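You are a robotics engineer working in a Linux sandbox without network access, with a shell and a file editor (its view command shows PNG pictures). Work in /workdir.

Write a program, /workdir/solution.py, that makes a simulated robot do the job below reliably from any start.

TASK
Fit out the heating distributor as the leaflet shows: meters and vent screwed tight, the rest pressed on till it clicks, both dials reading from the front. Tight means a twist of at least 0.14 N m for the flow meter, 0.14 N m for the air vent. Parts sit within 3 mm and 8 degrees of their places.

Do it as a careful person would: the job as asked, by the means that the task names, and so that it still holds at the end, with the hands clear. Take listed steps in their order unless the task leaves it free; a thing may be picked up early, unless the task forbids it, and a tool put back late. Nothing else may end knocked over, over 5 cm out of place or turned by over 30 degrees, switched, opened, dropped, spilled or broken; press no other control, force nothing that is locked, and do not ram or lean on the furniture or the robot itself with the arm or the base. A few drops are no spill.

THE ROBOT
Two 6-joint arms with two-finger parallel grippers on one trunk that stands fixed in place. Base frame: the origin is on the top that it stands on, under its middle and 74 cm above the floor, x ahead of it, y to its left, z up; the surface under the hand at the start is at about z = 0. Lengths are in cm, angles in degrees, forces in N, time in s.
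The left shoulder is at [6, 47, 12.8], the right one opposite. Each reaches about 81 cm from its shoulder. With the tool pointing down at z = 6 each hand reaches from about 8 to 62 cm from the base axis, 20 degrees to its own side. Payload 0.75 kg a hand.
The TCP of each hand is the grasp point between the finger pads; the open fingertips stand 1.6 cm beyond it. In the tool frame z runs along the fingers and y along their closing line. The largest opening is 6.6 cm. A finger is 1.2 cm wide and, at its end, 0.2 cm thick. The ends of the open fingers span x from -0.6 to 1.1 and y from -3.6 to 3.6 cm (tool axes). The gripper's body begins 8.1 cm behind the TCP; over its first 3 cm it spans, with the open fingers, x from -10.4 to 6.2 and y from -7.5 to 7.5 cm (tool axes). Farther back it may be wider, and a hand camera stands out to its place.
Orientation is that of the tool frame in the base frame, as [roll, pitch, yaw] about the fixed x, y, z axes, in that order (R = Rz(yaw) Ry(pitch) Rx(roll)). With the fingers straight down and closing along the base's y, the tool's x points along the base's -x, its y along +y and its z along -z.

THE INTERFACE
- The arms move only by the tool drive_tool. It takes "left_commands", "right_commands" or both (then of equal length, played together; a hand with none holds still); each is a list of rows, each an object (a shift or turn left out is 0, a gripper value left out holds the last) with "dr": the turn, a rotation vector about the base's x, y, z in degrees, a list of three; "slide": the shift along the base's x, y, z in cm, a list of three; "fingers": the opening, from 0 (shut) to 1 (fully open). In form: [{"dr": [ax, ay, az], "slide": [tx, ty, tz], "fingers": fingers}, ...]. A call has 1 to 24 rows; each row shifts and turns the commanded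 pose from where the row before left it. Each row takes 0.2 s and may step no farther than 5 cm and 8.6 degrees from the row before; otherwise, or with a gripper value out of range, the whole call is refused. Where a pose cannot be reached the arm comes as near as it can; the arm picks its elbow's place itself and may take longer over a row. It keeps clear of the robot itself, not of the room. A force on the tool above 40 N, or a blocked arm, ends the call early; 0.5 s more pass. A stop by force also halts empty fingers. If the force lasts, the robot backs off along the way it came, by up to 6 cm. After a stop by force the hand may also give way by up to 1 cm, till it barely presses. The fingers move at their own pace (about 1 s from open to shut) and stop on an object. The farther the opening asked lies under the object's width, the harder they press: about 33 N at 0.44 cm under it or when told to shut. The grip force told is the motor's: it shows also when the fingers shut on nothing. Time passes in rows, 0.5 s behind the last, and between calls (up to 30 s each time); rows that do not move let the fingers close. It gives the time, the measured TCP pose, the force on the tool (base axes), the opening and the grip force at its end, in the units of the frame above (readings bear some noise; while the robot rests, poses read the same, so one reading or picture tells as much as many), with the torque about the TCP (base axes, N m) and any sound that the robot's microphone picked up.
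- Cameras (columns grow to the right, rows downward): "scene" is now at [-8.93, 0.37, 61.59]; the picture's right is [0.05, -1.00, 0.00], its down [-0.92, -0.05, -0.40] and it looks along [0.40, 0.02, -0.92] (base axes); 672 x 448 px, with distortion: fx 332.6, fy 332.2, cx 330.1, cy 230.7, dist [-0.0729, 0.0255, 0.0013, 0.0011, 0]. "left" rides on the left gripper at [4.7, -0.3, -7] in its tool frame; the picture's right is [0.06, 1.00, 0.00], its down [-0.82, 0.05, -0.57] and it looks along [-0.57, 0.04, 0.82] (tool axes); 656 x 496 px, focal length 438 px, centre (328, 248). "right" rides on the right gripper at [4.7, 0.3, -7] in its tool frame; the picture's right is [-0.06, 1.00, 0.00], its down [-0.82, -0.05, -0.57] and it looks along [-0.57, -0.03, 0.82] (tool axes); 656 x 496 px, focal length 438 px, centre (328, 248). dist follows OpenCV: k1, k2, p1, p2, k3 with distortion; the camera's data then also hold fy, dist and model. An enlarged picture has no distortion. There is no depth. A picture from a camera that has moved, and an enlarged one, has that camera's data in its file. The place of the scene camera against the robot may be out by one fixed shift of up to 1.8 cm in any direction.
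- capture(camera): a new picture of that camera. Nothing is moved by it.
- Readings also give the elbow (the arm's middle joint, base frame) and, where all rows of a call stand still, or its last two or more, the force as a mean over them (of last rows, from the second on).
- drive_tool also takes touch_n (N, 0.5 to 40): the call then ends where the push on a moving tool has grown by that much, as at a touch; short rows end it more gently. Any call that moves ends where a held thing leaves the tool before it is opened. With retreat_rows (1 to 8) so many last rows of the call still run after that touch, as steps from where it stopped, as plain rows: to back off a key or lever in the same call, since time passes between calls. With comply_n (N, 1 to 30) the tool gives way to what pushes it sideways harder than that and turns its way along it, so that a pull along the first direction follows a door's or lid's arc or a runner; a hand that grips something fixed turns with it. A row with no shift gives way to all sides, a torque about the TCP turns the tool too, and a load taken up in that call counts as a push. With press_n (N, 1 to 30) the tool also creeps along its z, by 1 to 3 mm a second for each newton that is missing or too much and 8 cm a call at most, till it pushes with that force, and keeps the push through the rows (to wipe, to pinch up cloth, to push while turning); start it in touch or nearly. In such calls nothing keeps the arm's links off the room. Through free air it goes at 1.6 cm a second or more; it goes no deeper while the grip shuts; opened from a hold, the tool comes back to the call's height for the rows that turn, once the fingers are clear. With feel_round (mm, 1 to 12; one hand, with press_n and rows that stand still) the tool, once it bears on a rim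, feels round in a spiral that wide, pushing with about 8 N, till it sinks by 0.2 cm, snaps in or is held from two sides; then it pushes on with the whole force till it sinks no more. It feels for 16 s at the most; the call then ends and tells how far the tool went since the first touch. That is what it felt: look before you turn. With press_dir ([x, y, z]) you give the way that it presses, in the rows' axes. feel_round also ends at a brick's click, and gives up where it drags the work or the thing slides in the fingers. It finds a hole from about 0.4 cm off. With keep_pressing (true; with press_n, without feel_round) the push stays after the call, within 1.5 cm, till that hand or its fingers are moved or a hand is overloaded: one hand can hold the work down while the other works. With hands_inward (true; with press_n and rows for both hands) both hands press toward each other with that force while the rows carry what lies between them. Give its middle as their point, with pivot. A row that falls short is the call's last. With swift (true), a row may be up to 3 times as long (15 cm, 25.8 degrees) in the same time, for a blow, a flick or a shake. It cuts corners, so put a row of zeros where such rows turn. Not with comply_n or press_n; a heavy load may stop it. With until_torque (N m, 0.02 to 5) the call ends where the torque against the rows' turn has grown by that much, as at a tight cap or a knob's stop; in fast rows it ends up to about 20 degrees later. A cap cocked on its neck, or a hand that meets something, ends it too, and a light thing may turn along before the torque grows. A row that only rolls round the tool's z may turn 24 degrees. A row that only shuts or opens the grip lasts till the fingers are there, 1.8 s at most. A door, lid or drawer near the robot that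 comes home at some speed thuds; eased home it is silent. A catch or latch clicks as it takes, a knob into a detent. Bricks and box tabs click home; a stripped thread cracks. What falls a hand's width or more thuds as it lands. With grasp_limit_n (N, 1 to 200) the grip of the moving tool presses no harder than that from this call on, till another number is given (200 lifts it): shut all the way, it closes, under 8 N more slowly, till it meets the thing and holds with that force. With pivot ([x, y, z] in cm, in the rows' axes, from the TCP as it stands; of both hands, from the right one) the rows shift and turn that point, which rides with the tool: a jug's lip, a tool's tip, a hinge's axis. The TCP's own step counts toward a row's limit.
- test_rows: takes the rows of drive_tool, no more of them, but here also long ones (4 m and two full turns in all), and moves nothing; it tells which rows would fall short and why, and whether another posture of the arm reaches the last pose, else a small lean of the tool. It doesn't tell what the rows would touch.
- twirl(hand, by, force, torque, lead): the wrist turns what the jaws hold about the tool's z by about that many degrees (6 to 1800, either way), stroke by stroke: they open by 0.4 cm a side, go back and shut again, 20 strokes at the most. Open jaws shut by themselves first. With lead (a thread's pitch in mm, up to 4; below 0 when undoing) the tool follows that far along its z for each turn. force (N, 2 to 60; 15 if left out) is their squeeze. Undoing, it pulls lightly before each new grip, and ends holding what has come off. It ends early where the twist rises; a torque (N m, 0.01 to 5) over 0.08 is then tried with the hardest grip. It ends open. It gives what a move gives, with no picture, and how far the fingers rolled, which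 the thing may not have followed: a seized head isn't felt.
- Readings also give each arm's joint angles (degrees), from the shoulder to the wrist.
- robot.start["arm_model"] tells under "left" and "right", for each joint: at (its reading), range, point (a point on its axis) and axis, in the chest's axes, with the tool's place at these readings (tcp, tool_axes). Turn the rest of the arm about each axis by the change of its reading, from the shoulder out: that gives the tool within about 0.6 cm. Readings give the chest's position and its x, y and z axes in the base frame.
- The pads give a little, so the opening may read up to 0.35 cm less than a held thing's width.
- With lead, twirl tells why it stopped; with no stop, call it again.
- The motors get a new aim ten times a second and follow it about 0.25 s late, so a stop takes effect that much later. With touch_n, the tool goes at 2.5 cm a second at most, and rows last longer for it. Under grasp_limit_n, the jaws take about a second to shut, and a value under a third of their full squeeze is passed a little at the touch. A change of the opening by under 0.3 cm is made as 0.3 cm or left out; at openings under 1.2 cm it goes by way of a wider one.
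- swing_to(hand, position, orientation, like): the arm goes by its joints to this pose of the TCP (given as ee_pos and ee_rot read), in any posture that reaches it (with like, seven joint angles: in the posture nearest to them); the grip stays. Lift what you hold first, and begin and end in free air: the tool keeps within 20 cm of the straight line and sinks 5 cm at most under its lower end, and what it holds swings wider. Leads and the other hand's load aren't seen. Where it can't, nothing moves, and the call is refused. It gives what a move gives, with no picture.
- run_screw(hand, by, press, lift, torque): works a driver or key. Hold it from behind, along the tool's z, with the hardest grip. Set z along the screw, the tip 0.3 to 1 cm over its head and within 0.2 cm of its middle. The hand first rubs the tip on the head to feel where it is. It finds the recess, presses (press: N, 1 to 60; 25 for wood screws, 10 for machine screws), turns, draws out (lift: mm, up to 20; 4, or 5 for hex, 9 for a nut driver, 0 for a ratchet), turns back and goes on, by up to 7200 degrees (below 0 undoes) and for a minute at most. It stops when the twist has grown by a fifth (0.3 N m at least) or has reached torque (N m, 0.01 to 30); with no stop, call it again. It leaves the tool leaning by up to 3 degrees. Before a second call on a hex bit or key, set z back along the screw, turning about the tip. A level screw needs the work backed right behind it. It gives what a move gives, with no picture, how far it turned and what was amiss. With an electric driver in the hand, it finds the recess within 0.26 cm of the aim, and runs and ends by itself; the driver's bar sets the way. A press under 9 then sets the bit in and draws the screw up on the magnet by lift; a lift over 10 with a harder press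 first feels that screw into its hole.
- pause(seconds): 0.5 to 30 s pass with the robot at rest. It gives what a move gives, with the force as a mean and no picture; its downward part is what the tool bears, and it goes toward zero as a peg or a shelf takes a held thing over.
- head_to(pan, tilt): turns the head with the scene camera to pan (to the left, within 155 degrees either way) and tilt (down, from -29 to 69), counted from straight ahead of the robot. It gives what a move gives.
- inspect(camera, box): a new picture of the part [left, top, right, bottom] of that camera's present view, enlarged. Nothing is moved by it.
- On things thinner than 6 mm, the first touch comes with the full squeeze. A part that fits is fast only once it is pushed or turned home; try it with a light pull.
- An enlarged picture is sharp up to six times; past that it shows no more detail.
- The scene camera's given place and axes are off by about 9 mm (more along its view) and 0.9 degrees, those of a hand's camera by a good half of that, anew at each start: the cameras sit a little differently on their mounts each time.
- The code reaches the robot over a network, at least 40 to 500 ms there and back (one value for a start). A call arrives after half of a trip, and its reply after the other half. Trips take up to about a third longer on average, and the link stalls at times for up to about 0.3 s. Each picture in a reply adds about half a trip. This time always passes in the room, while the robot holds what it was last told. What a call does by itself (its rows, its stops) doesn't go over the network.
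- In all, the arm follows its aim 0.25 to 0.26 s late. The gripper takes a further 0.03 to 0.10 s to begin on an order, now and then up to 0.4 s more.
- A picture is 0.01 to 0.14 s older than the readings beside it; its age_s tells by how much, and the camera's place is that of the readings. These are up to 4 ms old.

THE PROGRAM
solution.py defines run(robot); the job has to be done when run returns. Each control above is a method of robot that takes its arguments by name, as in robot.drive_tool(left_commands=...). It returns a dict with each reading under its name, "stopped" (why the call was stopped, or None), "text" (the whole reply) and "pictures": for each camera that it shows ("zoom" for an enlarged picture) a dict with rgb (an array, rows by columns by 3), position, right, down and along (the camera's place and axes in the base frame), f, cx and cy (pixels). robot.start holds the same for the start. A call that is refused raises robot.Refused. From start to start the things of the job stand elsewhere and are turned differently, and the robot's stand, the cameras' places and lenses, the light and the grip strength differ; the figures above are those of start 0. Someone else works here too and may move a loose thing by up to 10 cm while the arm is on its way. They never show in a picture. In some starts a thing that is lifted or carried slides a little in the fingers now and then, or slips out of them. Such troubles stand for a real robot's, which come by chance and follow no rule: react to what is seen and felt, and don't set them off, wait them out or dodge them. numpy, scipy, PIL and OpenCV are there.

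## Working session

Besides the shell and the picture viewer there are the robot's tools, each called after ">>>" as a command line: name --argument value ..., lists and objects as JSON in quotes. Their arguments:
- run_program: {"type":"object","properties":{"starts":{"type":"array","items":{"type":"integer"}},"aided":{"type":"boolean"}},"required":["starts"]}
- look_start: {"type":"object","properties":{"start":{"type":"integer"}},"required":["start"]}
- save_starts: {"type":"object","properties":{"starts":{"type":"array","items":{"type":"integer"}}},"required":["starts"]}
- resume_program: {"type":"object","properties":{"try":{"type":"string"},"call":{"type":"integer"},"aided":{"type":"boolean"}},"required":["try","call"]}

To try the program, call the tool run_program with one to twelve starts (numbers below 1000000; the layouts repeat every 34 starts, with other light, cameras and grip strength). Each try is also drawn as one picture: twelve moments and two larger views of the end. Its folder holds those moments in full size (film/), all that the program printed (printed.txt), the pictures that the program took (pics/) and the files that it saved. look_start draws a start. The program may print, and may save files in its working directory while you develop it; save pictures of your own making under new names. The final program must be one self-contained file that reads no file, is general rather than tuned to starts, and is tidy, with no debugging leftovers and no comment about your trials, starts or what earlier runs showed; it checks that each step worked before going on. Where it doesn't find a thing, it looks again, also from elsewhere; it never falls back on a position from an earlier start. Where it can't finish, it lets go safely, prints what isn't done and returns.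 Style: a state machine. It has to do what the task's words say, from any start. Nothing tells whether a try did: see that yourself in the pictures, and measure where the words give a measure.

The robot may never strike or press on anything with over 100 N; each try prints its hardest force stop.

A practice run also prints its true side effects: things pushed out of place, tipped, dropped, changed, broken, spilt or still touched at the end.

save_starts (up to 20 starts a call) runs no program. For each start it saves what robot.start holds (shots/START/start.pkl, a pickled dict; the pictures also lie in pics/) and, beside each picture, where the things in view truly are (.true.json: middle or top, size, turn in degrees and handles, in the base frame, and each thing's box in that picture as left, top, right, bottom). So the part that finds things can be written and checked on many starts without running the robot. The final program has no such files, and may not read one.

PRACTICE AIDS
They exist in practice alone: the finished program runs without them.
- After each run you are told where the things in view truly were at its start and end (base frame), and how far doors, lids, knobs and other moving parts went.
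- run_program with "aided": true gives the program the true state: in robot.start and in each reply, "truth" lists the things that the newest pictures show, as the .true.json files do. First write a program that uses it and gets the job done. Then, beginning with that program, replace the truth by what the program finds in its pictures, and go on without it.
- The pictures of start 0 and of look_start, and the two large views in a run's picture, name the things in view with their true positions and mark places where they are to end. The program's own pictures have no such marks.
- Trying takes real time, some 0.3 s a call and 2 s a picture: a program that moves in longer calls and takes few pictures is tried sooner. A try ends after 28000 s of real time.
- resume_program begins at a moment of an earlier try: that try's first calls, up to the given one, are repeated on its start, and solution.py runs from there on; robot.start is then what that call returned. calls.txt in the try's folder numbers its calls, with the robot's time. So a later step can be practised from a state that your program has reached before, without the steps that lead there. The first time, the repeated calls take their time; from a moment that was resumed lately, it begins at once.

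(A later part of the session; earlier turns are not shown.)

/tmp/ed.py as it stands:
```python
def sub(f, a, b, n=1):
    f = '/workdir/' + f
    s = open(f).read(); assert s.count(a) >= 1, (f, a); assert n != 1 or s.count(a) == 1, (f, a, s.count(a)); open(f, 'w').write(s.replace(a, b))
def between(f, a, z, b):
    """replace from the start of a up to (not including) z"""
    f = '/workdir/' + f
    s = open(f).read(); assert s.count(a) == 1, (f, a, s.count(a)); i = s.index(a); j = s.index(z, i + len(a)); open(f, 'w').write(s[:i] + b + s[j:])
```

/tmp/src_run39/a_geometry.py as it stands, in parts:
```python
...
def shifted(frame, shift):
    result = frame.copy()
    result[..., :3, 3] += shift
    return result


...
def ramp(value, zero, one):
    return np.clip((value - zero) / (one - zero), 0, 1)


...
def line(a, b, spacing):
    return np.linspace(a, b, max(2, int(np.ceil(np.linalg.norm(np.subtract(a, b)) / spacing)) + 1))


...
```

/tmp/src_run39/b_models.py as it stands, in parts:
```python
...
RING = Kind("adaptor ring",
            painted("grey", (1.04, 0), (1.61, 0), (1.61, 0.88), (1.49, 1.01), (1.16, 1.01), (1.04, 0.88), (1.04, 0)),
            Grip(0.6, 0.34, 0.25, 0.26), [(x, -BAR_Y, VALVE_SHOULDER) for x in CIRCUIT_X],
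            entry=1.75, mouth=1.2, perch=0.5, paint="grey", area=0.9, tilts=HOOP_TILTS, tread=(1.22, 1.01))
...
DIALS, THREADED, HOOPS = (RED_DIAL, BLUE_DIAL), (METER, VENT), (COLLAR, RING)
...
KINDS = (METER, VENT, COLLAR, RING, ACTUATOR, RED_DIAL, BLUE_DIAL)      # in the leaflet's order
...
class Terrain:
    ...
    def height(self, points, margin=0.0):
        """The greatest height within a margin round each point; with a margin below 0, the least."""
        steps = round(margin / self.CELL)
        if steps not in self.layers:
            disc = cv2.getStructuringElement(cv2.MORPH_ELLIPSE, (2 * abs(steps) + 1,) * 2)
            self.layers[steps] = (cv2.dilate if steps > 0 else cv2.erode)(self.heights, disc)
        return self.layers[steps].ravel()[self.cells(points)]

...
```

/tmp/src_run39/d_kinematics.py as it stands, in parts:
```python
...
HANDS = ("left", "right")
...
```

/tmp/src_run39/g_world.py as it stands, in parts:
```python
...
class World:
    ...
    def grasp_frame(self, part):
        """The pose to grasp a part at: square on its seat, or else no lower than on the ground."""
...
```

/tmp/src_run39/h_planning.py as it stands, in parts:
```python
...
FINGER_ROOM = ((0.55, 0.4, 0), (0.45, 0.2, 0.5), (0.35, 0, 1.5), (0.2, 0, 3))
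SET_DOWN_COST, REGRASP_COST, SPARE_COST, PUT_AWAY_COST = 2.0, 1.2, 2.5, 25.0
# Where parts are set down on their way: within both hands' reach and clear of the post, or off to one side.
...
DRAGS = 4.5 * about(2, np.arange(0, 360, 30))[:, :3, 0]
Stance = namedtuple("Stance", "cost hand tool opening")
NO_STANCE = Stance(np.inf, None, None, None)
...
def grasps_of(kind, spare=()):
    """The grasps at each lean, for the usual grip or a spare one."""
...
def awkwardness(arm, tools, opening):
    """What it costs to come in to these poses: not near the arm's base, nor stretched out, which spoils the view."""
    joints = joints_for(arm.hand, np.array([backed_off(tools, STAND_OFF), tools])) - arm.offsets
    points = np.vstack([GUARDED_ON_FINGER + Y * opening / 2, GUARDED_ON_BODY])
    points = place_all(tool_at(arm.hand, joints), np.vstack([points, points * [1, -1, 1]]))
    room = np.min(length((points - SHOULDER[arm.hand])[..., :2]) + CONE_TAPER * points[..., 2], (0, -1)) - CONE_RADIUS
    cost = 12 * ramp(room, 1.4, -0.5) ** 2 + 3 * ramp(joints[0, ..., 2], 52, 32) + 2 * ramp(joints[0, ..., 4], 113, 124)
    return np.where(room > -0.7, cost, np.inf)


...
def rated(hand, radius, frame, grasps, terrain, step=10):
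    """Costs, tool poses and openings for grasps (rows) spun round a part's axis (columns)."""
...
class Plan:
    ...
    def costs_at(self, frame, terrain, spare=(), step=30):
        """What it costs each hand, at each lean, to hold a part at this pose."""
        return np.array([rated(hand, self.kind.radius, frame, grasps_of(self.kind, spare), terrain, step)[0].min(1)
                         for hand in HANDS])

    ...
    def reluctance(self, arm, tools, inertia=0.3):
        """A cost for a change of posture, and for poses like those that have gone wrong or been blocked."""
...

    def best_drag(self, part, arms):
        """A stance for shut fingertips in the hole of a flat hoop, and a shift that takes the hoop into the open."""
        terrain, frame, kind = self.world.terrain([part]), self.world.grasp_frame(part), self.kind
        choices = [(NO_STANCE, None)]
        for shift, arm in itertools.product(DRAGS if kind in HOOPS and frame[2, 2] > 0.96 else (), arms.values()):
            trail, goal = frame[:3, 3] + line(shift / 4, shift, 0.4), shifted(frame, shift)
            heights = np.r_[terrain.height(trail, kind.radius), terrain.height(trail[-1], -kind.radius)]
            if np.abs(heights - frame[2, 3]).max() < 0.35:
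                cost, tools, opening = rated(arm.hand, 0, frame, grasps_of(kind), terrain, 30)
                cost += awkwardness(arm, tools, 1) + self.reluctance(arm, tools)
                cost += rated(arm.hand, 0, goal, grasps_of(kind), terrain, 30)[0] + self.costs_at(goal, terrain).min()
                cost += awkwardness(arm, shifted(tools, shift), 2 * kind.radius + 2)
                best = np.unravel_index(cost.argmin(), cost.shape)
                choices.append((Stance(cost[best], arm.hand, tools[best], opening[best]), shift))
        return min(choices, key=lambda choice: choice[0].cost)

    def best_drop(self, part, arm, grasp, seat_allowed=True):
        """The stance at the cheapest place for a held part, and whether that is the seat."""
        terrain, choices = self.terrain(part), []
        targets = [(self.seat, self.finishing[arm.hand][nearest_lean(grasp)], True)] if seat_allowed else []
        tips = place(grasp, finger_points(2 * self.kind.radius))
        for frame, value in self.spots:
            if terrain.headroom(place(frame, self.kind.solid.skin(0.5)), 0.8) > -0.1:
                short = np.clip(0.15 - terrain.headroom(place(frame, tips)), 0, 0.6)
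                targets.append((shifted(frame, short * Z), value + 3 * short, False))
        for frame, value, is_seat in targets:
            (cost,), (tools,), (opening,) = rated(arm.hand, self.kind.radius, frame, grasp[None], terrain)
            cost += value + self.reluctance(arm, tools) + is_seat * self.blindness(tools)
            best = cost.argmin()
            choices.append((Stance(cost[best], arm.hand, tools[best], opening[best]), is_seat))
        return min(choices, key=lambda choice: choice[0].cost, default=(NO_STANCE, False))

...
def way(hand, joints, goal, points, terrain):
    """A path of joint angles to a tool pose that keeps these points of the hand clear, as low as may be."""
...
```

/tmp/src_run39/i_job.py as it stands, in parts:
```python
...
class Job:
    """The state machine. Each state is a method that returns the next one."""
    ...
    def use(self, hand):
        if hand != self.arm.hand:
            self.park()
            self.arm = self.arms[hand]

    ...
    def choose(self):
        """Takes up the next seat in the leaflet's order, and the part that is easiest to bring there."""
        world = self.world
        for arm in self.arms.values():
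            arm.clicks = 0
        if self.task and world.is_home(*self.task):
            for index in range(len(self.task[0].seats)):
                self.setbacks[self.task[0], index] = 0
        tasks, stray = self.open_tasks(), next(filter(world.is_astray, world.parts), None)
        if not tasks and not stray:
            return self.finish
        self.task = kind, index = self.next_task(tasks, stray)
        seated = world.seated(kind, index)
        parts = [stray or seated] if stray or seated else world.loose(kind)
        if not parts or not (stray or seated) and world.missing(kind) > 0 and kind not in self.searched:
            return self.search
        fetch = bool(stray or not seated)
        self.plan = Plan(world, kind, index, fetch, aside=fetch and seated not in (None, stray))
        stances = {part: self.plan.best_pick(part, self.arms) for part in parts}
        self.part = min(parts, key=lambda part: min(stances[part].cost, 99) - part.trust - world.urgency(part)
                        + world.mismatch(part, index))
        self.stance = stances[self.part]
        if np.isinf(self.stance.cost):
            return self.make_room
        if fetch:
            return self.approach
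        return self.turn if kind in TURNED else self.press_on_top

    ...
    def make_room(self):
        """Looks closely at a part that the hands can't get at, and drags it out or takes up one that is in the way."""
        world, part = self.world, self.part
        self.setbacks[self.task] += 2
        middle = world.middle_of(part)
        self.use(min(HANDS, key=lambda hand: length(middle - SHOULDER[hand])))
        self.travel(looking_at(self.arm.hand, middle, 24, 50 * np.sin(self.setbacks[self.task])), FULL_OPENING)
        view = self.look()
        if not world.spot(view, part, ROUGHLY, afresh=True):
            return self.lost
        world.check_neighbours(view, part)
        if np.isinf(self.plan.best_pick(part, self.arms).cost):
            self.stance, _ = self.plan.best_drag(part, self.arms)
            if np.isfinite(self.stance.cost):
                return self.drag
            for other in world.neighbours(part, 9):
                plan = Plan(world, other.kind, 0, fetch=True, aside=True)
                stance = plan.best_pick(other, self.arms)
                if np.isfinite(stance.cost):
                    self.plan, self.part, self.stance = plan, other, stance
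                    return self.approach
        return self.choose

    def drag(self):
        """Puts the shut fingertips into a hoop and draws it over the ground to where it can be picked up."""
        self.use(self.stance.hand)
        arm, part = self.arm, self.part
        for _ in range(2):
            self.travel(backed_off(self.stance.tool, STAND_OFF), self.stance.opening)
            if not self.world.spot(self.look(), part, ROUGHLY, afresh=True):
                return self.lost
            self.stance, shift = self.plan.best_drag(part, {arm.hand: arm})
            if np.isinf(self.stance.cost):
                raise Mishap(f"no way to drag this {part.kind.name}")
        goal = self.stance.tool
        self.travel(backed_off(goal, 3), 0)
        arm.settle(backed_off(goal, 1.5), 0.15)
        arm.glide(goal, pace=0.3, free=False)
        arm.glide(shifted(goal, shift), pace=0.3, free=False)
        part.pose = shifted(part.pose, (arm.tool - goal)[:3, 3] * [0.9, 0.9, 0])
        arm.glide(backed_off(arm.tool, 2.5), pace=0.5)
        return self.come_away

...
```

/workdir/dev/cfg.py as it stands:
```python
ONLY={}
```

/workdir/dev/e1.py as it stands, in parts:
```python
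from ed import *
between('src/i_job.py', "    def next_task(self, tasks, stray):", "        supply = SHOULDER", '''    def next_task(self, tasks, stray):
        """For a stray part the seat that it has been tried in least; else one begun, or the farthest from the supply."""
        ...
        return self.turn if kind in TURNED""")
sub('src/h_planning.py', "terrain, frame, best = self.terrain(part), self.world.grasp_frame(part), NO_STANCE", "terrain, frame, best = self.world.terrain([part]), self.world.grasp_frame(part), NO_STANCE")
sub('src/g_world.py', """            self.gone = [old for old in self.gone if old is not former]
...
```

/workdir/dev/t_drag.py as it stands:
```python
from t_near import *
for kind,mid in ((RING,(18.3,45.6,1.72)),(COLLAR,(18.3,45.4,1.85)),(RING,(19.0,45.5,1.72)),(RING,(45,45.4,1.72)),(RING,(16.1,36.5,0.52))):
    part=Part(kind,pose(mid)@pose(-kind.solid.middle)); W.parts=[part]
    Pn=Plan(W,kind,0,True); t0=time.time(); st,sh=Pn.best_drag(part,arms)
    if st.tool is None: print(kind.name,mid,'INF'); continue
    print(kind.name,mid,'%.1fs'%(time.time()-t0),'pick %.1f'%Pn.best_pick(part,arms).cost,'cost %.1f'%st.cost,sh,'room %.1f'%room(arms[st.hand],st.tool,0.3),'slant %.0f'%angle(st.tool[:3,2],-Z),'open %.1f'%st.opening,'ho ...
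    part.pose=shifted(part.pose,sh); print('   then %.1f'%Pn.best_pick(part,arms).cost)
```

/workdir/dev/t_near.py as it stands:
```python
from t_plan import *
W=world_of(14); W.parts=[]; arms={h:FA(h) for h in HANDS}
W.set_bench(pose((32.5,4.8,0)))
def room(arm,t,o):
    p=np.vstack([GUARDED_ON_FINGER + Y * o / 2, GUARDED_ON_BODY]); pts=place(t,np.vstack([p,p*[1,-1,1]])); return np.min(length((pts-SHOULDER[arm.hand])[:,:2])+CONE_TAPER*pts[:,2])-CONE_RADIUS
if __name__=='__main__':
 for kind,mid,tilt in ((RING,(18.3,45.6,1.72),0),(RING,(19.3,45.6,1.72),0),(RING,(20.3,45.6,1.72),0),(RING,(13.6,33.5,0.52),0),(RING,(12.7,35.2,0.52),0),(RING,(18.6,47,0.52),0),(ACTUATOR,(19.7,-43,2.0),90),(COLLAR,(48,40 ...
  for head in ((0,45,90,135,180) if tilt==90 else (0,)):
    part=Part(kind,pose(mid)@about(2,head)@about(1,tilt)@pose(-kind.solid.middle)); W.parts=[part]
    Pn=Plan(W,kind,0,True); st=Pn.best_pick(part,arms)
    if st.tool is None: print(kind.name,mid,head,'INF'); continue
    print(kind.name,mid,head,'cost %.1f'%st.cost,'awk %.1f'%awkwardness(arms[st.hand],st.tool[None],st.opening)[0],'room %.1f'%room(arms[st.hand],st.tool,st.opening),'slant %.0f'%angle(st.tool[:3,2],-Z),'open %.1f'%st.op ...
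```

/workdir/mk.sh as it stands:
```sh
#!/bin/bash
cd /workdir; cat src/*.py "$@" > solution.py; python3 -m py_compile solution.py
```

```bash
cd /workdir && W=210 ./L 39 17 605 712 | grep -v "survey\|^CHOOSE\|  D " | head -90
```

```text
 spot #605 True sup 0.76 agr 0.87 shr 0.91 n1 moved [0.01 -0.02 0.09] 1 tilt 1 seat [0.01 0. 0.09] TRUE [-0.01 0.13 -0.01] tilt 0 yaw -16.0 z [8.0, 9.1]
APPROACH #605 t975 cpu67 ('adaptor ring', 0) left sb0.0 at [20.39 45.37 1.71] tilt 0 cost 8.8 left slant 45 open 4.1 elbow 137
 spot #608 True sup 0.76 agr 0.75 shr 1.00 n2 moved [-0.15 -0.2 -0.01] 0 tilt 0 TRUE [-0.01 0.3 0.1] tilt 0 yaw -135.0 z [1.2, 2.3]
PICK #608 t982 cpu67 ('adaptor ring', 0) left sb0.0 at [20.25 45.17 1.7] tilt 0 cost 9.5 left slant 40 open 3.9 elbow 138
 spot #610 True sup 0.79 agr 0.85 shr 1.00 n1 moved [0.02 0.08 0.07] 0 tilt 0 TRUE [-0.03 0.22 0.03] tilt 0 yaw -135.0 z [1.2, 2.3]
 #612 drive_tool stopped in row 1 (left hand) at 51 N 
MISHAP #612 pick stopped in row 1 (left hand) at 51 N 
RECOVER #612 t986 cpu67 ('adaptor ring', 0) left sb1.0
APPROACH #614 t988 cpu67 ('adaptor ring', 0) left sb1.0 at [20.26 45.25 1.77] tilt 0 cost 11.6 left slant 25 open 4.1 elbow 144
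 spot #616 True sup 0.75 agr 0.92 shr 1.00 n2 moved [-0. -0. -0.07] 0 tilt 0 TRUE [-0.02 0.23 0.1] tilt 0 yaw -135.0 z [1.2, 2.3]
 spot #618 True sup 0.75 agr 0.76 shr 1.00 n2 moved [0.04 -0.09 -0.02] 0 tilt 0 TRUE [-0.06 0.31 0.12] tilt 0 yaw -135.0 z [1.2, 2.3]
 spot #620 True sup 0.75 agr 0.85 shr 1.00 n2 moved [-0.09 0.17 0.01] 0 tilt 0 TRUE [0.02 0.15 0.11] tilt 0 yaw -135.0 z [1.2, 2.3]
PICK #620 t995 cpu68 ('adaptor ring', 0) left sb1.0 at [20.21 45.33 1.69] tilt 0 cost 13.9 left slant 40 open 3.6 elbow 138
 spot #622 True sup 0.75 agr 0.81 shr 1.00 n1 moved [0.02 -0.01 0.07] 0 tilt 0 TRUE [0.01 0.16 0.04] tilt 0 yaw -135.0 z [1.2, 2.3]
 #624 drive_tool left hand out of reach, approached as far as the arm can: row 1 (row 1: the arm would meet the robot's body; short by 0.7 cm and 0.0 degrees)
 #625 drive_tool left hand out of reach, approached as far as the arm can: row 1 (row 1: the arm would meet the robot's body; short by 0.8 cm and 1.0 degrees)
MISHAP #625 pick something is in the fingers' way
RECOVER #625 t1000 cpu68 ('adaptor ring', 0) left sb2.0
APPROACH #627 t1002 cpu68 ('adaptor ring', 0) left sb2.0 at [20.23 45.32 1.76] tilt 0 cost 11.9 left slant 40 open 4.3 elbow 140
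 spot #629 True sup 0.75 agr 0.49 shr 0.98 n1 moved [-0.03 -0.22 -0.01] 0 tilt 0 TRUE [0.03 0.38 0.05] tilt 0 yaw -135.0 z [1.2, 2.3]
PICK #629 t1007 cpu68 ('adaptor ring', 0) left sb2.0 at [20.2 45.1 1.75] tilt 0 cost 12.1 left slant 45 open 4.3 elbow 140
 spot #631 True sup 0.83 agr 0.42 shr 0.93 n1 moved [0.05 0.02 0.07] 0 tilt 0 TRUE [-0.01 0.36 -0.03] tilt 0 yaw -135.0 z [1.2, 2.3]
 #633 drive_tool left hand out of reach, approached as far as the arm can: row 1 (row 1: the arm would meet the robot's body; short by 0.5 cm and 0.0 degrees)
 #634 drive_tool left hand out of reach, approached as far as the arm can: row 1 (row 1: the arm would meet the robot's body; short by 0.9 cm and 1.0 degrees)
MISHAP #634 pick something is in the fingers' way
RECOVER #634 t1011 cpu68 ('adaptor ring', 0) left sb3.0
APPROACH #636 t1013 cpu68 ('adaptor ring', 0) left sb3.0 at [20.25 45.11 1.83] tilt 0 cost 8.4 left slant 40 open 3.6 elbow 135
 spot #638 True sup 0.77 agr 0.86 shr 1.00 n2 moved [-0.03 0.15 -0.08] 0 tilt 0 TRUE [0.02 0.21 0.05] tilt 0 yaw -135.0 z [1.2, 2.3]
 spot #640 True sup 0.74 agr 0.75 shr 1.00 n2 moved [0.08 -0.1 -0.09] 0 tilt 0 TRUE [-0.06 0.31 0.14] tilt 0 yaw -135.0 z [1.2, 2.3]
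PICK #640 t1021 cpu69 ('adaptor ring', 0) left sb3.0 at [20.29 45.16 1.66] tilt 0 cost 14.3 left slant 45 open 4.3 elbow 141
 spot #642 True sup 0.79 agr 0.80 shr 1.00 n1 moved [0.01 0.09 0.09] 0 tilt 0 TRUE [-0.07 0.22 0.05] tilt 0 yaw -135.0 z [1.2, 2.3]
 #644 drive_tool left hand out of reach, approached as far as the arm can: row 2 (row 2: the arm would meet the robot's body; short by 0.7 cm and 1.0 degrees)
 #645 drive_tool left hand out of reach, approached as far as the arm can: row 1 (row 1: the arm would meet the robot's body; short by 1.4 cm and 3.0 degrees)
MISHAP #645 pick something is in the fingers' way
RECOVER #645 t1026 cpu69 ('adaptor ring', 0) left sb4.0
APPROACH #647 t1028 cpu69 ('adaptor ring', 0) left sb4.0 at [20.3 45.25 1.75] tilt 0 cost 14.6 left slant 35 open 4.1 elbow 142
 spot #649 True sup 0.75 agr 0.75 shr 1.00 n2 moved [-0.15 0.1 0.01] 0 tilt 0 TRUE [0.08 0.13 0.05] tilt 0 yaw -135.0 z [1.2, 2.3]
PICK #649 t1033 cpu69 ('adaptor ring', 0) left sb4.0 at [20.15 45.35 1.75] tilt 0 cost 16.3 left slant 35 open 3.9 elbow 142
 spot #651 True sup 0.75 agr 0.72 shr 1.00 n1 moved [0.03 -0.01 0.05] 0 tilt 0 TRUE [0.05 0.13 -0.] tilt 0 yaw -135.0 z [1.2, 2.3]
 #652 drive_tool left hand out of reach, approached as far as the arm can: row 2 (row 2: the arm would meet the robot's body; short by 0.9 cm and 0.0 degrees)
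 #653 drive_tool left hand out of reach, approached as far as the arm can: row 1 (row 1: the arm would meet the robot's body; short by 0.8 cm and 1.0 degrees)
 #654 drive_tool left hand out of reach, approached as far as the arm can: row 1 (row 1: the arm would meet the robot's body; short by 1.7 cm and 0.0 degrees)
 #655 drive_tool left hand out of reach, approached as far as the arm can: row 1 (row 1: the arm would meet the robot's body; short by 1.7 cm and 0.0 degrees)
MISHAP #655 pick something is in the fingers' way
RECOVER #655 t1038 cpu69 ('adaptor ring', 0) left sb5.0
 spot #666 True sup 0.70 agr 0.83 shr 1.00 n1 moved [0.11 -0.03 -0.01] 0 tilt 0 TRUE [-0.01 0.18 0.01] tilt 0 yaw -135.0 z [1.2, 2.3]
APPROACH #666 t1046 cpu72 ('adaptor ring', 0) left sb5.0 at [20.29 45.31 1.79] tilt 0 cost 13.3 left slant 25 open 4.3 elbow 145
 spot #668 True sup 0.76 agr 0.92 shr 1.00 n2 moved [-0.03 -0.1 -0.08] 0 tilt 0 TRUE [0.03 0.28 0.08] tilt 0 yaw -135.0 z [1.2, 2.3]
 spot #670 True sup 0.71 agr 0.90 shr 1.00 n2 moved [-0.01 0.14 -0.01] 3 tilt 3 TRUE [0.04 0.14 0.09] tilt 0 yaw -135.0 z [1.2, 2.3]
 spot #672 True sup 0.77 agr 0.88 shr 1.00 n2 moved [-0. -0.1 0.02] 3 tilt 0 TRUE [0.04 0.24 0.07] tilt 0 yaw -135.0 z [1.2, 2.3]
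PICK #672 t1058 cpu73 ('adaptor ring', 0) left sb5.0 at [20.25 45.25 1.73] tilt 0 cost 15.8 left slant 20 open 4.1 elbow 147
 spot #674 True sup 0.82 agr 0.94 shr 1.00 n1 moved [0.03 0.02 0.06] 0 tilt 0 TRUE [0.01 0.21 0.01] tilt 0 yaw -135.0 z [1.2, 2.3]
 #675 drive_tool left hand out of reach, approached as far as the arm can: row 2 (row 2: the arm would meet the robot's body; short by 0.5 cm and 0.0 degrees)
 #676 drive_tool left hand out of reach, approached as far as the arm can: row 1 (row 1: the arm would meet the robot's body; short by 1.5 cm and 1.0 degrees)
 #677 drive_tool left hand out of reach, approached as far as the arm can: row 1 (row 1: the arm would meet the robot's body; short by 1.4 cm and 1.0 degrees)
MISHAP #677 pick something is in the fingers' way
RECOVER #677 t1063 cpu73 ('adaptor ring', 0) left sb6.0
 spot #688 True sup 0.71 agr 0.84 shr 1.00 n1 moved [0.02 0.04 -0.01] 0 tilt 0 TRUE [-0.01 0.18 0.02] tilt 0 yaw -135.0 z [1.2, 2.3]
APPROACH #688 t1068 cpu76 ('adaptor ring', 0) left sb6.0 at [20.3 45.31 1.78] tilt 0 cost 17.7 left slant 35 open 3.9 elbow 143
 spot #690 True sup 0.65 agr 0.85 shr 1.00 n2 moved [-0.05 0.07 -0.07] 0 tilt 0 TRUE [0.04 0.1 0.09] tilt 0 yaw -135.0 z [1.2, 2.3]
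PICK #690 t1076 cpu76 ('adaptor ring', 0) left sb6.0 at [20.24 45.38 1.71] tilt 0 cost 18.6 left slant 40 open 3.9 elbow 143
 spot #692 True sup 0.68 agr 0.86 shr 1.00 n1 moved [0. -0.03 0.04] 0 tilt 0 TRUE [0.03 0.13 0.05] tilt 0 yaw -135.0 z [1.2, 2.3]
 #693 drive_tool left hand out of reach, approached as far as the arm can: row 2 (row 2: the arm would meet the robot's body; short by 1.0 cm and 0.0 degrees)
 #694 drive_tool left hand out of reach, approached as far as the arm can: row 1 (row 1: the arm would meet the robot's body; short by 1.2 cm and 1.0 degrees)
 #695 drive_tool left hand out of reach, approached as far as the arm can: row 1 (row 1: the arm would meet the robot's body; short by 2.2 cm and 1.0 degrees)
 #696 drive_tool left hand out of reach, approached as far as the arm can: row 1 (row 1: the arm would meet the robot's body; short by 1.2 cm and 1.0 degrees)
 #697 drive_tool left hand out of reach, approached as far as the arm can: row 1 (row 1: the arm would meet the robot's body; short by 2.1 cm and 1.0 degrees)
MISHAP #697 pick something is in the fingers' way
RECOVER #697 t1082 cpu76 ('adaptor ring', 0) left sb7.0
 spot #708 True sup 0.70 agr 0.83 shr 1.00 n1 moved [0.07 -0.01 -0.01] 0 tilt 0 TRUE [-0.03 0.15 0.06] tilt 0 yaw -135.0 z [1.2, 2.3]
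APPROACH #708 t1088 cpu80 ('adaptor ring', 0) left sb7.0 at [20.31 45.34 1.74] tilt 0 cost 19.1 left slant 45 open 4.1 elbow 141
 spot #710 True sup 0.74 agr 0.78 shr 1.00 n2 moved [-0.14 0.11 0.08] 0 tilt 0 TRUE [0.11 0.03 -0.02] tilt 0 yaw -135.0 z [1.2, 2.3]
MISHAP #710 approach no way to take hold of this adaptor ring
RECOVER #710 t1097 cpu80 ('adaptor ring', 0) left sb8.0
```

```bash
cd /workdir && W=210 ./L 39 51 666 682 | head -30; ls runs/039_start17/v06[0-9][0-9].jpg
```

```text
 spot #666 True sup 0.78 agr 0.91 shr 0.89 n1 moved [0. -0.01 0.11] 1 tilt 1 seat [0. -0. 0.11] TRUE [-0.01 0.13 -0.03] tilt 0 yaw -19.0 z [8.0, 9.1]
CHOOSE #666 t999 cpu74 ('adaptor ring', 1) left sb0.0
APPROACH #666 t999 cpu75 ('adaptor ring', 0) left sb0.0 at [20.24 45.42 1.67] tilt 0 cost 9.8 left slant 45 open 4.1 elbow 137
 spot #669 True sup 0.78 agr 0.75 shr 1.00 n2 moved [-0.02 -0.28 -0.03] 0 tilt 0 TRUE [-0.01 0.3 0.16] tilt 0 yaw -135.0 z [1.2, 2.3]
PICK #669 t1005 cpu75 ('adaptor ring', 0) left sb0.0 at [20.22 45.14 1.64] tilt 0 cost 10.0 left slant 45 open 4.3 elbow 138
 spot #671 True sup 0.80 agr 0.80 shr 1.00 n1 moved [0.05 0.1 0.09] 0 tilt 0 TRUE [-0.06 0.2 0.06] tilt 0 yaw -135.0 z [1.2, 2.3]
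 settle 3 [-0.28 -0.12 -0.25]
 shut #677 tool moved [-0.23 0.14 -0.04] F [2.9, 7.7, 6.6] T [0.26, 0.13, -0.17] w 3.12/25
 hold #679 True sup 0.80 agr 0.82 shr 1.00 n1 moved [0.04 0.02 -0.06] turn 0.8 grip [0.22 0.01 1.63] w 3.09 TRUE [-0. 0.16 0.02] tilt 1 yaw -137.0 z [4.0, 5.2]
CARRY #679 t1013 cpu75 ('adaptor ring', 0) left sb0.0
 hold #682 True sup 0.84 agr 0.81 shr 1.00 n1 moved [-0.01 0. 0.02] turn 0.8 grip [0.21 0.01 1.65] w 3.09 TRUE [-0.01 0.14 -0.06] tilt 0 yaw 58.0 z [11.0, 12.1]
PERCH #682 t1021 cpu75 ('adaptor ring', 0) left sb0.0 at [29.04 12.41 11.56] tilt 1 cost 2.7 left slant 44 open 4.3 elbow 84
 settle 1 [-0.03 0.11 -0.15]
runs/039_start17/v0605.jpg
runs/039_start17/v0608.jpg
runs/039_start17/v0610.jpg
runs/039_start17/v0616.jpg
runs/039_start17/v0618.jpg
runs/039_start17/v0620.jpg
runs/039_start17/v0622.jpg
runs/039_start17/v0629.jpg
runs/039_start17/v0631.jpg
runs/039_start17/v0638.jpg
runs/039_start17/v0640.jpg
runs/039_start17/v0642.jpg
runs/039_start17/v0649.jpg
runs/039_start17/v0651.jpg
runs/039_start17/v0666.jpg
runs/039_start17/v0668.jpg
runs/039_start17/v0670.jpg
runs/039_start17/v0672.jpg
runs/039_start17/v0674.jpg
runs/039_start17/v0688.jpg
runs/039_start17/v0690.jpg
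runs/039_start17/v0692.jpg
```

```bash
cd /workdir/dev && python3 - <<'EOF'
from ed import sub, between
f='src/h_planning.py'
sub(f,'ramp(room, 1.4, -0.5)','ramp(room, 1.9, -0.1)')
sub(f,'np.where(room > -0.7,','np.where(room > -0.4,')
sub(f,'SET_DOWN_COST, REGRASP_COST, SPARE_COST, PUT_AWAY_COST = 2.0, 1.2, 2.5, 25.0','SET_DOWN_COST, REGRASP_COST, SPARE_COST, DRAG_COST, PUT_AWAY_COST = 2.0, 1.2, 2.5, 5.0, 25.0')
between(f,'    def best_drag(','    def best_drop(','''    def best_drag(self, part, arms):
        """A stance for shut fingertips in the hole of a flat hoop, and a shift that takes the hoop into the open."""
        terrain, frame, kind = self.world.terrain([part]), self.world.grasp_frame(part), self.kind
        choices, is_flat_hoop = [(NO_STANCE, None)], kind in HOOPS and part.seat is None and frame[2, 2] > 0.96
        for shift, arm in itertools.product(DRAGS if is_flat_hoop else (), arms.values()):
            trail, goal = frame[:3, 3] + line(shift / 4, shift, 0.4), shifted(frame, shift)
            heights = np.r_[terrain.height(trail, kind.radius), terrain.height(trail[-1], -kind.radius)]
            if np.abs(heights - frame[2, 3]).max() < 0.35:
                cost, tools, opening = rated(arm.hand, 0, frame, grasps_of(kind), terrain, 30)
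                cost += awkwardness(arm, tools, 1) + self.reluctance(arm, tools)
                cost += rated(arm.hand, 0, goal, grasps_of(kind), terrain, 30)[0]
                cost += awkwardness(arm, shifted(tools, shift), 2 * kind.radius + 2)
                if np.isfinite(cost).any():
                    onward = (self.costs_at(goal, terrain) + [self.onward[()][hand] for hand in HANDS]).min()
                    best = np.unravel_index(cost.argmin(), cost.shape)
                    stance = Stance(DRAG_COST + cost[best] / 2 + onward, arm.hand, tools[best], opening[best])
                    choices.append((stance, shift))
        return min(choices, key=lambda choice: choice[0].cost)

''')
f='src/i_job.py'
sub(f,'''        """Looks closely at a part that the hands can't get at, and drags it out or takes up one that is in the way."""''','''        """Looks closely at a part that the hands can't get at, and takes up a loose one that lies in the way."""''')
sub(f,'''            self.stance, _ = self.plan.best_drag(part, self.arms)
            if np.isfinite(self.stance.cost):
                return self.drag
''','')
sub(f,'''        self.stance = stances[self.part]
        if np.isinf''','''        self.stance, (dragging, _) = stances[self.part], self.plan.best_drag(self.part, self.arms)
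        if dragging.cost < self.stance.cost:
            self.stance = dragging
            return self.drag
        if np.isinf''')
sub(f,'''        self.use(self.stance.hand)
        arm, part = self.arm, self.part
        for _ in range(2):''','''        self.use(self.stance.hand)
        arm, part = self.arm, self.part
        self.setbacks[self.task] += 1
        for _ in range(2):''')
EOF
sed -i 's/(RING,(18.3,45.6,1.72)),/(RING,(20.3,45.4,1.72)),(RING,(18.3,45.6,1.72)),(RING,(15.3,33.4,0.52)),(RING,(31,35,1.72)),(RING,(12.7,35.2,0.52)),/' t_drag.py; sed -i 's/W.set_bench(pose((32.5,4.8,0)))/W.set_bench(pose((33.2,4.3,0))@about(2,-1.7))/' t_near.py
cd /workdir && ./mk.sh && cd dev && python3 t_drag.py; awk 'length>120{print FILENAME": "FNR}' ../src/*.py
cat > only_ring.py <<'EOF'


_init = Job.__init__
def init_(self, robot):
    _init(self, robot)
    for k in KINDS:
        for i in range(len(k.seats)):
            if k is not RING: self.setbacks[k, i] = 99
Job.__init__ = init_
EOF
```

```text
adaptor ring (20.3, 45.4, 1.72) 0.1s pick 6.0 cost 5.3 [ 3.9  -2.25  0.  ] room 1.8 slant 10 open 1.1 hover [ -5. -26. 141.  -1.  75.  -4.]
   then 0.3
adaptor ring (18.3, 45.6, 1.72) 0.0s pick 8.1 cost 8.6 [ 3.9  -2.25  0.  ] room 0.6 slant 30 open 1.1 hover [ -3.  -7. 132.  -2.  85.  -2.]
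   then 0.3
adaptor ring (15.3, 33.4, 0.52) 0.1s pick 2.0 cost 5.4 [-0.  -4.5  0. ] room 4.2 slant 15 open 1.1 hover [-57. -14. 135.   1.  74.   3.]
   then 0.4
adaptor ring (31, 35, 1.72) 0.4s pick 0.3 cost 5.2 [ 2.25 -3.9   0.  ] room 14.4 slant 5 open 1.1 hover [-26.  -5. 121.   0.  69.   4.]
   then 0.3
adaptor ring (12.7, 35.2, 0.52) 0.2s pick 4.6 cost 6.6 [-0.  -4.5  0. ] room 1.5 slant 35 open 1.1 hover [-77.  -0. 130.   8.  85.  10.]
   then 0.4
lock collar (18.3, 45.4, 1.85) 0.0s pick 8.1 cost 9.7 [ 3.9  -2.25  0.  ] room 0.6 slant 35 open 1.1 hover [ -3.  -2. 129.  -2.  88.  -3.]
   then 1.4
adaptor ring (19.0, 45.5, 1.72) 0.1s pick 5.6 cost 6.4 [ 3.9  -2.25  0.  ] room 1.2 slant 25 open 1.1 hover [ -3. -12. 134.  -1.  83.  -3.]
   then 0.3
adaptor ring (45, 45.4, 1.72) INF
adaptor ring (16.1, 36.5, 0.52) 0.1s pick 2.9 cost 5.9 [-0.  -4.5  0. ] room 2.5 slant 30 open 1.1 hover [-53.  -2. 129.   4.  83.   6.]
   then 0.4
```

```bash
cd /workdir && ./mk.sh dev/hook.py dev/only_ring.py
```

```text
(no output)
```

>>> run_program --starts '[17,51,221]' --aided true

```text
start 17: the program ran to its end; ended at 461 s after 357 calls; force stops 3, the hardest at 40 N; side effects: none; picture: runs/040_start17/film.png
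truly, at the start (base frame, cm): heating distributor middle [31.5, 5.6, 5.5], turned -90.0 degrees; flow meter middle [42.0, 43.5, 4.8], turned -90.0 degrees; flow meter middle [42.0, 37.9, 4.8], turned -90.0 degrees; flow meter middle [42.0, 32.3, 4.8], turned -90.0 degrees; flow meter middle [42.0, 26.7, 4.8], turned -90.0 degrees; air vent middle [42.0, -32.2, 5.2], turned -90.0 degrees; lock collar middle [37.0, 28.7, 1.9], turned 22.0 degrees; lock collar middle [31.6, 28.7, 1.9], turned 7.0 degrees; lock collar middle [48.0, 40.7, 1.5], turned -74.0 degrees; lock collar middle [26.5, 27.5, 1.9], turned 21.0 degrees; adaptor ring middle [37.2, 40.7, 1.8], turned -61.0 degrees; adaptor ring middle [29.2, 35.5, 1.8], turned 42.0 degrees; adaptor ring middle [13.6, 33.5, 0.6], turned 38.0 degrees; adaptor ring middle [18.3, 45.6, 1.8], turned -135.0 degrees; actuator head middle [45.7, 3.1, 3.2], turned -84.0 degrees; actuator head middle [58.2, -23.0, 2.0], turned 175.0 degrees
truly, at the end (base frame, cm): heating distributor middle [31.5, 5.6, 5.5], turned -90.0 degrees; flow meter middle [42.0, 43.5, 4.8], turned -90.0 degrees; flow meter middle [42.0, 37.9, 4.8], turned -90.0 degrees; flow meter middle [42.0, 32.3, 4.8], turned -90.0 degrees; flow meter middle [42.0, 26.7, 4.8], turned -90.0 degrees; air vent middle [42.0, -32.2, 5.2], turned -90.0 degrees; lock collar middle [37.0, 28.7, 1.9], turned 22.0 degrees; lock collar middle [31.6, 28.7, 1.9], turned 7.0 degrees; lock collar middle [48.0, 40.7, 1.5], turned -74.0 degrees; lock collar middle [26.5, 27.5, 1.9], turned 21.0 degrees; adaptor ring middle [27.9, -3.7, 8.6], turned -96.0 degrees; adaptor ring middle [27.9, 1.8, 8.6], turned 7.0 degrees; adaptor ring middle [27.9, 7.3, 8.6], turned -42.0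 degrees; adaptor ring middle [12.4, 42.5, 0.6], turned -14.0 degrees; actuator head middle [45.3, 3.0, 3.2], turned -178.0 degrees; actuator head middle [58.2, -23.0, 2.0], turned 175.0 degrees
drag: stopped in row 2 (left hand): the force on the tool passed its limit at 40 N (the readings are from after the stop); the commanded pose is now the measured one
recover: stopped in row 2 (left hand): the force on the tool passed its limit at 40 N (the readings are from after the stop); the commanded pose is now the measured one
drag: stopped in row 1 (left hand): the force on the tool passed its limit at 40 N (the readings are from after the stop); the commanded pose is now the measured one
Not done: flow meter 1, flow meter 2, flow meter 3, flow meter 4, air vent 1, lock collar 1, lock collar 2, lock collar 3, lock collar 4, adaptor ring 1, actuator head 1, actuator head 2, actuator head 3, actuator head 4, red dial 1, blue dial 1

start 51: the program ran to its end; ended at 451 s after 354 calls; force stops 0; side effects: mf ring3 is still touched; picture: runs/040_start51/film.png
truly, at the start (base frame, cm): heating distributor middle [31.5, 5.6, 5.5], turned -90.0 degrees; flow meter middle [42.0, 43.5, 4.8], turned -90.0 degrees; flow meter middle [42.0, 37.9, 4.8], turned -90.0 degrees; flow meter middle [42.0, 32.3, 4.8], turned -90.0 degrees; flow meter middle [42.0, 26.7, 4.8], turned -90.0 degrees; air vent middle [42.0, -32.2, 5.2], turned -90.0 degrees; lock collar middle [37.0, 28.7, 1.9], turned 22.0 degrees; lock collar middle [31.6, 28.7, 1.9], turned 7.0 degrees; lock collar middle [48.0, 40.7, 1.5], turned -74.0 degrees; lock collar middle [26.5, 27.5, 1.9], turned 21.0 degrees; adaptor ring middle [37.2, 40.7, 1.8], turned -61.0 degrees; adaptor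 ring middle [29.2, 35.5, 1.8], turned 42.0 degrees; adaptor ring middle [13.6, 33.5, 0.6], turned 38.0 degrees; adaptor ring middle [18.3, 45.6, 1.8], turned -135.0 degrees; actuator head middle [45.7, 3.1, 3.2], turned -84.0 degrees; actuator head middle [58.2, -23.0, 2.0], turned 175.0 degrees
truly, at the end (base frame, cm): heating distributor middle [31.5, 5.6, 5.5], turned -90.0 degrees; flow meter middle [42.0, 43.5, 4.8], turned -90.0 degrees; flow meter middle [42.0, 37.9, 4.8], turned -90.0 degrees; flow meter middle [42.0, 32.3, 4.8], turned -90.0 degrees; flow meter middle [42.0, 26.7, 4.8], turned -90.0 degrees; air vent middle [42.0, -32.2, 5.2], turned -90.0 degrees; lock collar middle [37.0, 28.7, 1.9], turned 22.0 degrees; lock collar middle [31.6, 28.7, 1.9], turned 7.0 degrees; lock collar middle [48.0, 40.7, 1.5], turned -74.0 degrees; lock collar middle [26.5, 27.5, 1.9], turned 21.0 degrees; adaptor ring middle [27.9, -3.7, 8.6], turned -95.0 degrees; adaptor ring middle [27.9, 1.8, 8.6], turned 2.0 degrees; adaptor ring middle [27.9, 7.3, 8.6], turned -28.0 degrees; adaptor ring middle [23.3, 47.5, 24.2], turned -69.0 degrees; actuator head middle [45.3, 3.0, 3.2], turned -178.0 degrees; actuator head middle [58.2, -23.0, 2.0], turned 175.0 degrees
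Not done: flow meter 1, flow meter 2, flow meter 3, flow meter 4, air vent 1, lock collar 1, lock collar 2, lock collar 3, lock collar 4, adaptor ring 1, actuator head 1, actuator head 2, actuator head 3, actuator head 4, red dial 1, blue dial 1

start 221: the program ran to its end; ended at 211 s after 158 calls; force stops 1, the hardest at 40 N; side effects: none; picture: runs/040_start221/film.png
truly, at the start (base frame, cm): heating distributor middle [31.5, 5.6, 5.5], turned -90.0 degrees; flow meter middle [42.0, 43.5, 4.8], turned -90.0 degrees; flow meter middle [42.0, 37.9, 4.8], turned -90.0 degrees; flow meter middle [42.0, 32.3, 4.8], turned -90.0 degrees; flow meter middle [42.0, 26.7, 4.8], turned -90.0 degrees; air vent middle [42.0, -32.2, 5.2], turned -90.0 degrees; lock collar middle [37.0, 28.7, 1.9], turned 22.0 degrees; lock collar middle [31.6, 28.7, 1.9], turned 7.0 degrees; lock collar middle [48.0, 40.7, 1.5], turned -74.0 degrees; lock collar middle [26.5, 27.5, 1.9], turned 21.0 degrees; adaptor ring middle [37.2, 40.7, 1.8], turned -61.0 degrees; adaptor ring middle [29.2, 35.5, 1.8], turned 42.0 degrees; adaptor ring middle [13.6, 33.5, 0.6], turned 38.0 degrees; adaptor ring middle [18.3, 45.6, 1.8], turned -135.0 degrees; actuator head middle [45.7, 3.1, 3.2], turned -84.0 degrees; actuator head middle [58.2, -23.0, 2.0], turned 175.0 degrees
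truly, at the end (base frame, cm): heating distributor middle [31.5, 5.6, 5.5], turned -90.0 degrees; flow meter middle [42.0, 43.5, 4.8], turned -90.0 degrees; flow meter middle [42.0, 37.9, 4.8], turned -90.0 degrees; flow meter middle [42.0, 32.3, 4.8], turned -90.0 degrees; flow meter middle [42.0, 26.7, 4.8], turned -90.0 degrees; air vent middle [42.0, -32.2, 5.2], turned -90.0 degrees; lock collar middle [37.0, 28.7, 1.9], turned 22.0 degrees; lock collar middle [31.6, 28.7, 1.9], turned 7.0 degrees; lock collar middle [48.0, 40.7, 1.5], turned -74.0 degrees; lock collar middle [26.5, 27.5, 1.9], turned 21.0 degrees; adaptor ring middle [27.9, 1.8, 8.6], turned -113.0 degrees; adaptor ring middle [27.9, -3.7, 8.6], turned 30.0 degrees; adaptor ring middle [27.9, 7.3, 8.6], turned -32.0 degrees; adaptor ring middle [27.9, 12.8, 8.6], turned -141.0 degrees; actuator head middle [46.1, 3.1, 3.2], turned 11.0 degrees; actuator head middle [58.2, -23.0, 2.0], turned 175.0 degrees
drag: stopped in row 2 (left hand): the force on the tool passed its limit at 40 N (the readings are from after the stop); the commanded pose is now the measured one
Not done: flow meter 1, flow meter 2, flow meter 3, flow meter 4, air vent 1, lock collar 1, lock collar 2, lock collar 3, lock collar 4, actuator head 1, actuator head 2, actuator head 3, actuator head 4, red dial 1, blue dial 1
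```

```bash
cd /workdir && for s in 17 51 221; do echo == $s; n=$(grep -a -m1 '^DRAG' runs/040_start$s/log.txt | sed -E 's/DRAG #([0-9]+).*/\1/'); W=200 ./L 40 $s $n $((n+32)) | grep -v "^CHOOSE\|  D " | head -34; done
```

```text
== 17
 spot #112 True sup 0.70 agr 0.84 shr 0.90 n1 moved [0. -0.02 0.06] 1 tilt 1 seat [0.02 0.01 0.06] TRUE [0. 0.12 -0.04] tilt 0 yaw -42.0 z [8.0, 9.1]
DRAG #112 t142 cpu17 ('adaptor ring', 0) left sb0.0 at [20.37 45.36 1.69] tilt 0 cost 6.5 left slant 35 open 1.1 elbow 137
 spot #114 True sup 0.75 agr 0.87 shr 1.00 n2 moved [-0.14 -0.1 0.02] 0 tilt 0 TRUE [0.01 0.2 0.09] tilt 0 yaw -135.0 z [1.2, 2.3]
 spot #116 True sup 0.75 agr 0.86 shr 1.00 n2 moved [-0.03 -0.01 -0.01] 0 tilt 0 TRUE [0.04 0.21 0.1] tilt 0 yaw -135.0 z [1.2, 2.3]
 settle 1 [-0.05 0. -0.04]
 #119 drive_tool stopped in row 2 (left hand) at 40 N 
MISHAP #119 drag stopped in row 2 (left hand) at 40 N 
RECOVER #119 t152 cpu17 ('adaptor ring', 0) left sb2.0
 #120 drive_tool stopped in row 2 (left hand) at 40 N 
MISHAP #120 recover stopped in row 2 (left hand) at 40 N 
RECOVER #120 t154 cpu17 ('adaptor ring', 0) left sb3.0
DRAG #122 t156 cpu18 ('adaptor ring', 0) left sb3.0 at [20.2 45.25 1.7] tilt 0 cost 7.6 left slant 35 open 1.1 elbow 141
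 spot #124 True sup 0.74 agr 0.85 shr 1.00 n2 moved [0.01 -0.06 -0.01] 0 tilt 0 TRUE [0.03 0.17 0.1] tilt 0 yaw -135.0 z [1.2, 2.3]
 spot #126 True sup 0.76 agr 0.81 shr 1.00 n2 moved [0.02 -0.03 0.05] 0 tilt 0 TRUE [0.01 0.2 0.05] tilt 0 yaw -135.0 z [1.2, 2.3]
 settle 1 [0.03 0.05 -0.02]
 down #129 [0.39 -0.17 0.55] F [18.5, -1.5, 36.1] T [-0.02, 0.1, -0.12] w 0.00/25
 #130 drive_tool stopped in row 1 (left hand) at 40 N 
MISHAP #130 drag stopped in row 1 (left hand) at 40 N 
RECOVER #130 t165 cpu18 ('adaptor ring', 0) left sb5.0
 #134 head_to heard: thud
 survey scene [4, 1, 4, 0, 4, 1, 1] missing [0, 0, 0, 1, 0, 0, 0]
SEARCH #141 t175 cpu22 ('adaptor ring', 0) left sb5.0
 survey scene [4, 1, 4, 0, 4, 1, 1] missing [0, 0, 0, 1, 0, 0, 0]
 D 0.77 1609 [-0.05 0.16 -0.04 0.15 0.06 0.01]
 D 0.75 442 [0.18 -0.06 0.08 -0.05 -0.16 0.04]
 D 0.75 541 [-0.22 -0.04 -0.05 0.03 0.19 -0.15]
== 51
 spot #116 True sup 0.72 agr 0.89 shr 0.90 n1 moved [-0.01 -0.01 0.09] 1 tilt 1 seat [0.01 -0.01 0.09] TRUE [0.01 0.11 -0.07] tilt 0 yaw -28.0 z [8.0, 9.1]
DRAG #116 t137 cpu18 ('adaptor ring', 0) left sb0.0 at [20.25 45.4 1.68] tilt 0 cost 6.7 left slant 35 open 1.1 elbow 137
 spot #118 True sup 0.75 agr 0.83 shr 1.00 n2 moved [-0.03 -0.16 0.03] 0 tilt 0 TRUE [0. 0.19 0.09] tilt 0 yaw -135.0 z [1.2, 2.3]
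 spot #120 True sup 0.76 agr 0.84 shr 1.00 n2 moved [-0.03 0. 0.05] 0 tilt 0 TRUE [0.03 0.19 0.04] tilt 0 yaw -135.0 z [1.2, 2.3]
 settle 1 [-0. -0.1 0.03]
 down #123 [0.3 0.1 0.39] F [17.2, 5.1, 34.5] T [0.19, 0.03, -0.15] w 0.00/19
 down #124 [-0.51 0.46 0.25] F [-16.4, 12.0, 14.8] T [0.0, -0.31, 0.12] w 0.00/19
COME_AWAY #125 t149 cpu18 ('adaptor ring', 0) left sb1.0
 spot #128 False sup 0.09 agr 0.00 shr 1.00 n1 moved [0. 0. 0.] 0 tilt 0 
LOST #128 t156 cpu19 ('adaptor ring', 0) left sb1.0
 survey scene [4, 1, 4, 0, 4, 1, 1] missing [0, 0, 0, 1, 0, 0, 0]
SEARCH #138 t159 cpu24 ('adaptor ring', 0) left sb1.7
 survey scene [4, 1, 4, 0, 4, 1, 1] missing [0, 0, 0, 1, 0, 0, 0]
 D 0.78 170 [0.05 -0.2 0.03 -0.01 0.02 0.25]
 D 0.76 1032 [-0.05 0.18 -0.04 0.3 0.14 0.08]
 D 0.75 287 [0.17 -0.05 0.06 -0.03 -0.15 -0.24]
 D 0.74 125 [-0.19 0.02 -0.06 -0.07 0.05 0.21]
 D 0.67 388 [-0.12 0.02 -0.1 -0.07 -0. 0.2]
 D 0.75 278 [0.14 0.01 0.1 0.14 -0.19 -0.34]
== 221
 spot #113 True sup 0.80 agr 0.87 shr 0.90 n1 moved [-0.01 -0.01 0.03] 1 tilt 1 seat [0. -0. 0.03] TRUE [0.01 0.11 -0.01] tilt 0 yaw -32.0 z [8.0, 9.1]
DRAG #113 t152 cpu17 ('adaptor ring', 0) left sb0.0 at [20.06 45.45 1.68] tilt 0 cost 6.9 left slant 35 open 1.1 elbow 138
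 spot #115 True sup 0.78 agr 0.86 shr 1.00 n2 moved [0.1 -0.27 0.02] 0 tilt 0 TRUE [-0.08 0.26 0.1] tilt 0 yaw -135.0 z [1.2, 2.3]
 spot #117 True sup 0.77 agr 0.87 shr 1.00 n2 moved [-0.08 0.03 -0.01] 0 tilt 0 TRUE [-0.01 0.23 0.11] tilt 0 yaw -135.0 z [1.2, 2.3]
 settle 1 [-0.04 -0.04 -0.09]
 #120 drive_tool stopped in row 2 (left hand) at 40 N 
MISHAP #120 drag stopped in row 2 (left hand) at 40 N 
RECOVER #120 t162 cpu17 ('adaptor ring', 0) left sb2.0
DRAG #122 t169 cpu18 ('adaptor ring', 0) left sb2.0 at [20.08 45.21 1.69] tilt 0 cost 7.2 left slant 35 open 1.1 elbow 138
 spot #124 True sup 0.80 agr 0.88 shr 1.00 n2 moved [0.23 0.04 0.03] 0 tilt 0 TRUE [0.06 0.18 0.08] tilt 0 yaw -141.0 z [1.2, 2.3]
 spot #126 True sup 0.77 agr 0.86 shr 1.00 n2 moved [0.04 0.02 0.05] 0 tilt 0 TRUE [0.02 0.16 0.02] tilt 0 yaw -141.0 z [1.2, 2.3]
 settle 1 [0.02 0.07 -0.09]
 down #129 [0.28 0. 0.36] F [14.6, -0.1, 32.3] T [0.18, 0.06, -0.12] w 0.00/21
 down #130 [-0.59 1.27 0.27] F [-18.3, 18.1, 18.6] T [0.34, -0.11, -0.27] w 0.00/20
COME_AWAY #131 t180 cpu18 ('adaptor ring', 0) left sb3.0
 spot #134 True sup 0.77 agr 0.86 shr 1.00 n2 moved [-0.34 -0.57 -0.15] 0 tilt 0 TRUE [-0.01 0.27 0.18] tilt 0 yaw -108.0 z [1.2, 2.3]
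APPROACH #134 t183 cpu19 ('adaptor ring', 0) left sb3.0 at [21.51 42.34 1.62] tilt 0 cost 0.5 left slant 5 open 4.3 elbow 151
 spot #136 True sup 0.74 agr 0.95 shr 1.00 n2 moved [0.06 0.14 0.02] 0 tilt 0 TRUE [-0.07 0.13 0.15] tilt 0 yaw -108.0 z [1.2, 2.3]
PICK #136 t186 cpu19 ('adaptor ring', 0) left sb3.0 at [21.57 42.48 1.65] tilt 0 cost 0.2 left slant 5 open 4.3 elbow 151
 spot #138 True sup 0.68 agr 0.94 shr 1.00 n1 moved [0.03 -0.04 0.16] 0 tilt 0 TRUE [-0.1 0.17 -0.01] tilt 0 yaw -108.0 z [1.2, 2.3]
 settle 0 [-0.02 0.03 -0.03]
 shut #141 tool moved [-0.02 -0.01 -0.1] F [5.3, -2.2, -0.7] T [0.09, -0.03, 0.0] w 2.98/27
 hold #143 True sup 0.69 agr 0.90 shr 1.00 n1 moved [0.02 0.02 -0.07] turn 0.5 grip [0.3 0.01 1.2] w 2.98 TRUE [0.02 0.07 0.09] tilt 0 yaw -107.0 z [4.2, 5.3]
CARRY #143 t193 cpu19 ('adaptor ring', 0) left sb3.0
 D 0.75 694 [-0.01 0.19 0. 0.01 0.03 -0.05]
 hold #145 True sup 0.73 agr 0.86 shr 1.00 n1 moved [0.01 -0. -0.02] turn 0.5 grip [0.31 0.01 1.18] w 2.98 TRUE [-0.02 0.09 -0.1] tilt 0 yaw -141.0 z [11.1, 12.2]
PERCH #145 t196 cpu20 ('adaptor ring', 0) left sb3.0 at [28.74 12.38 11.7] tilt 0 cost 0.2 left slant 5 open 4.3 elbow 91
 settle 1 [-0.05 0.16 -0.09]
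 D 0.78 516 [0.02 -0.17 0.11 -0.1 -0.05 0.05]
```

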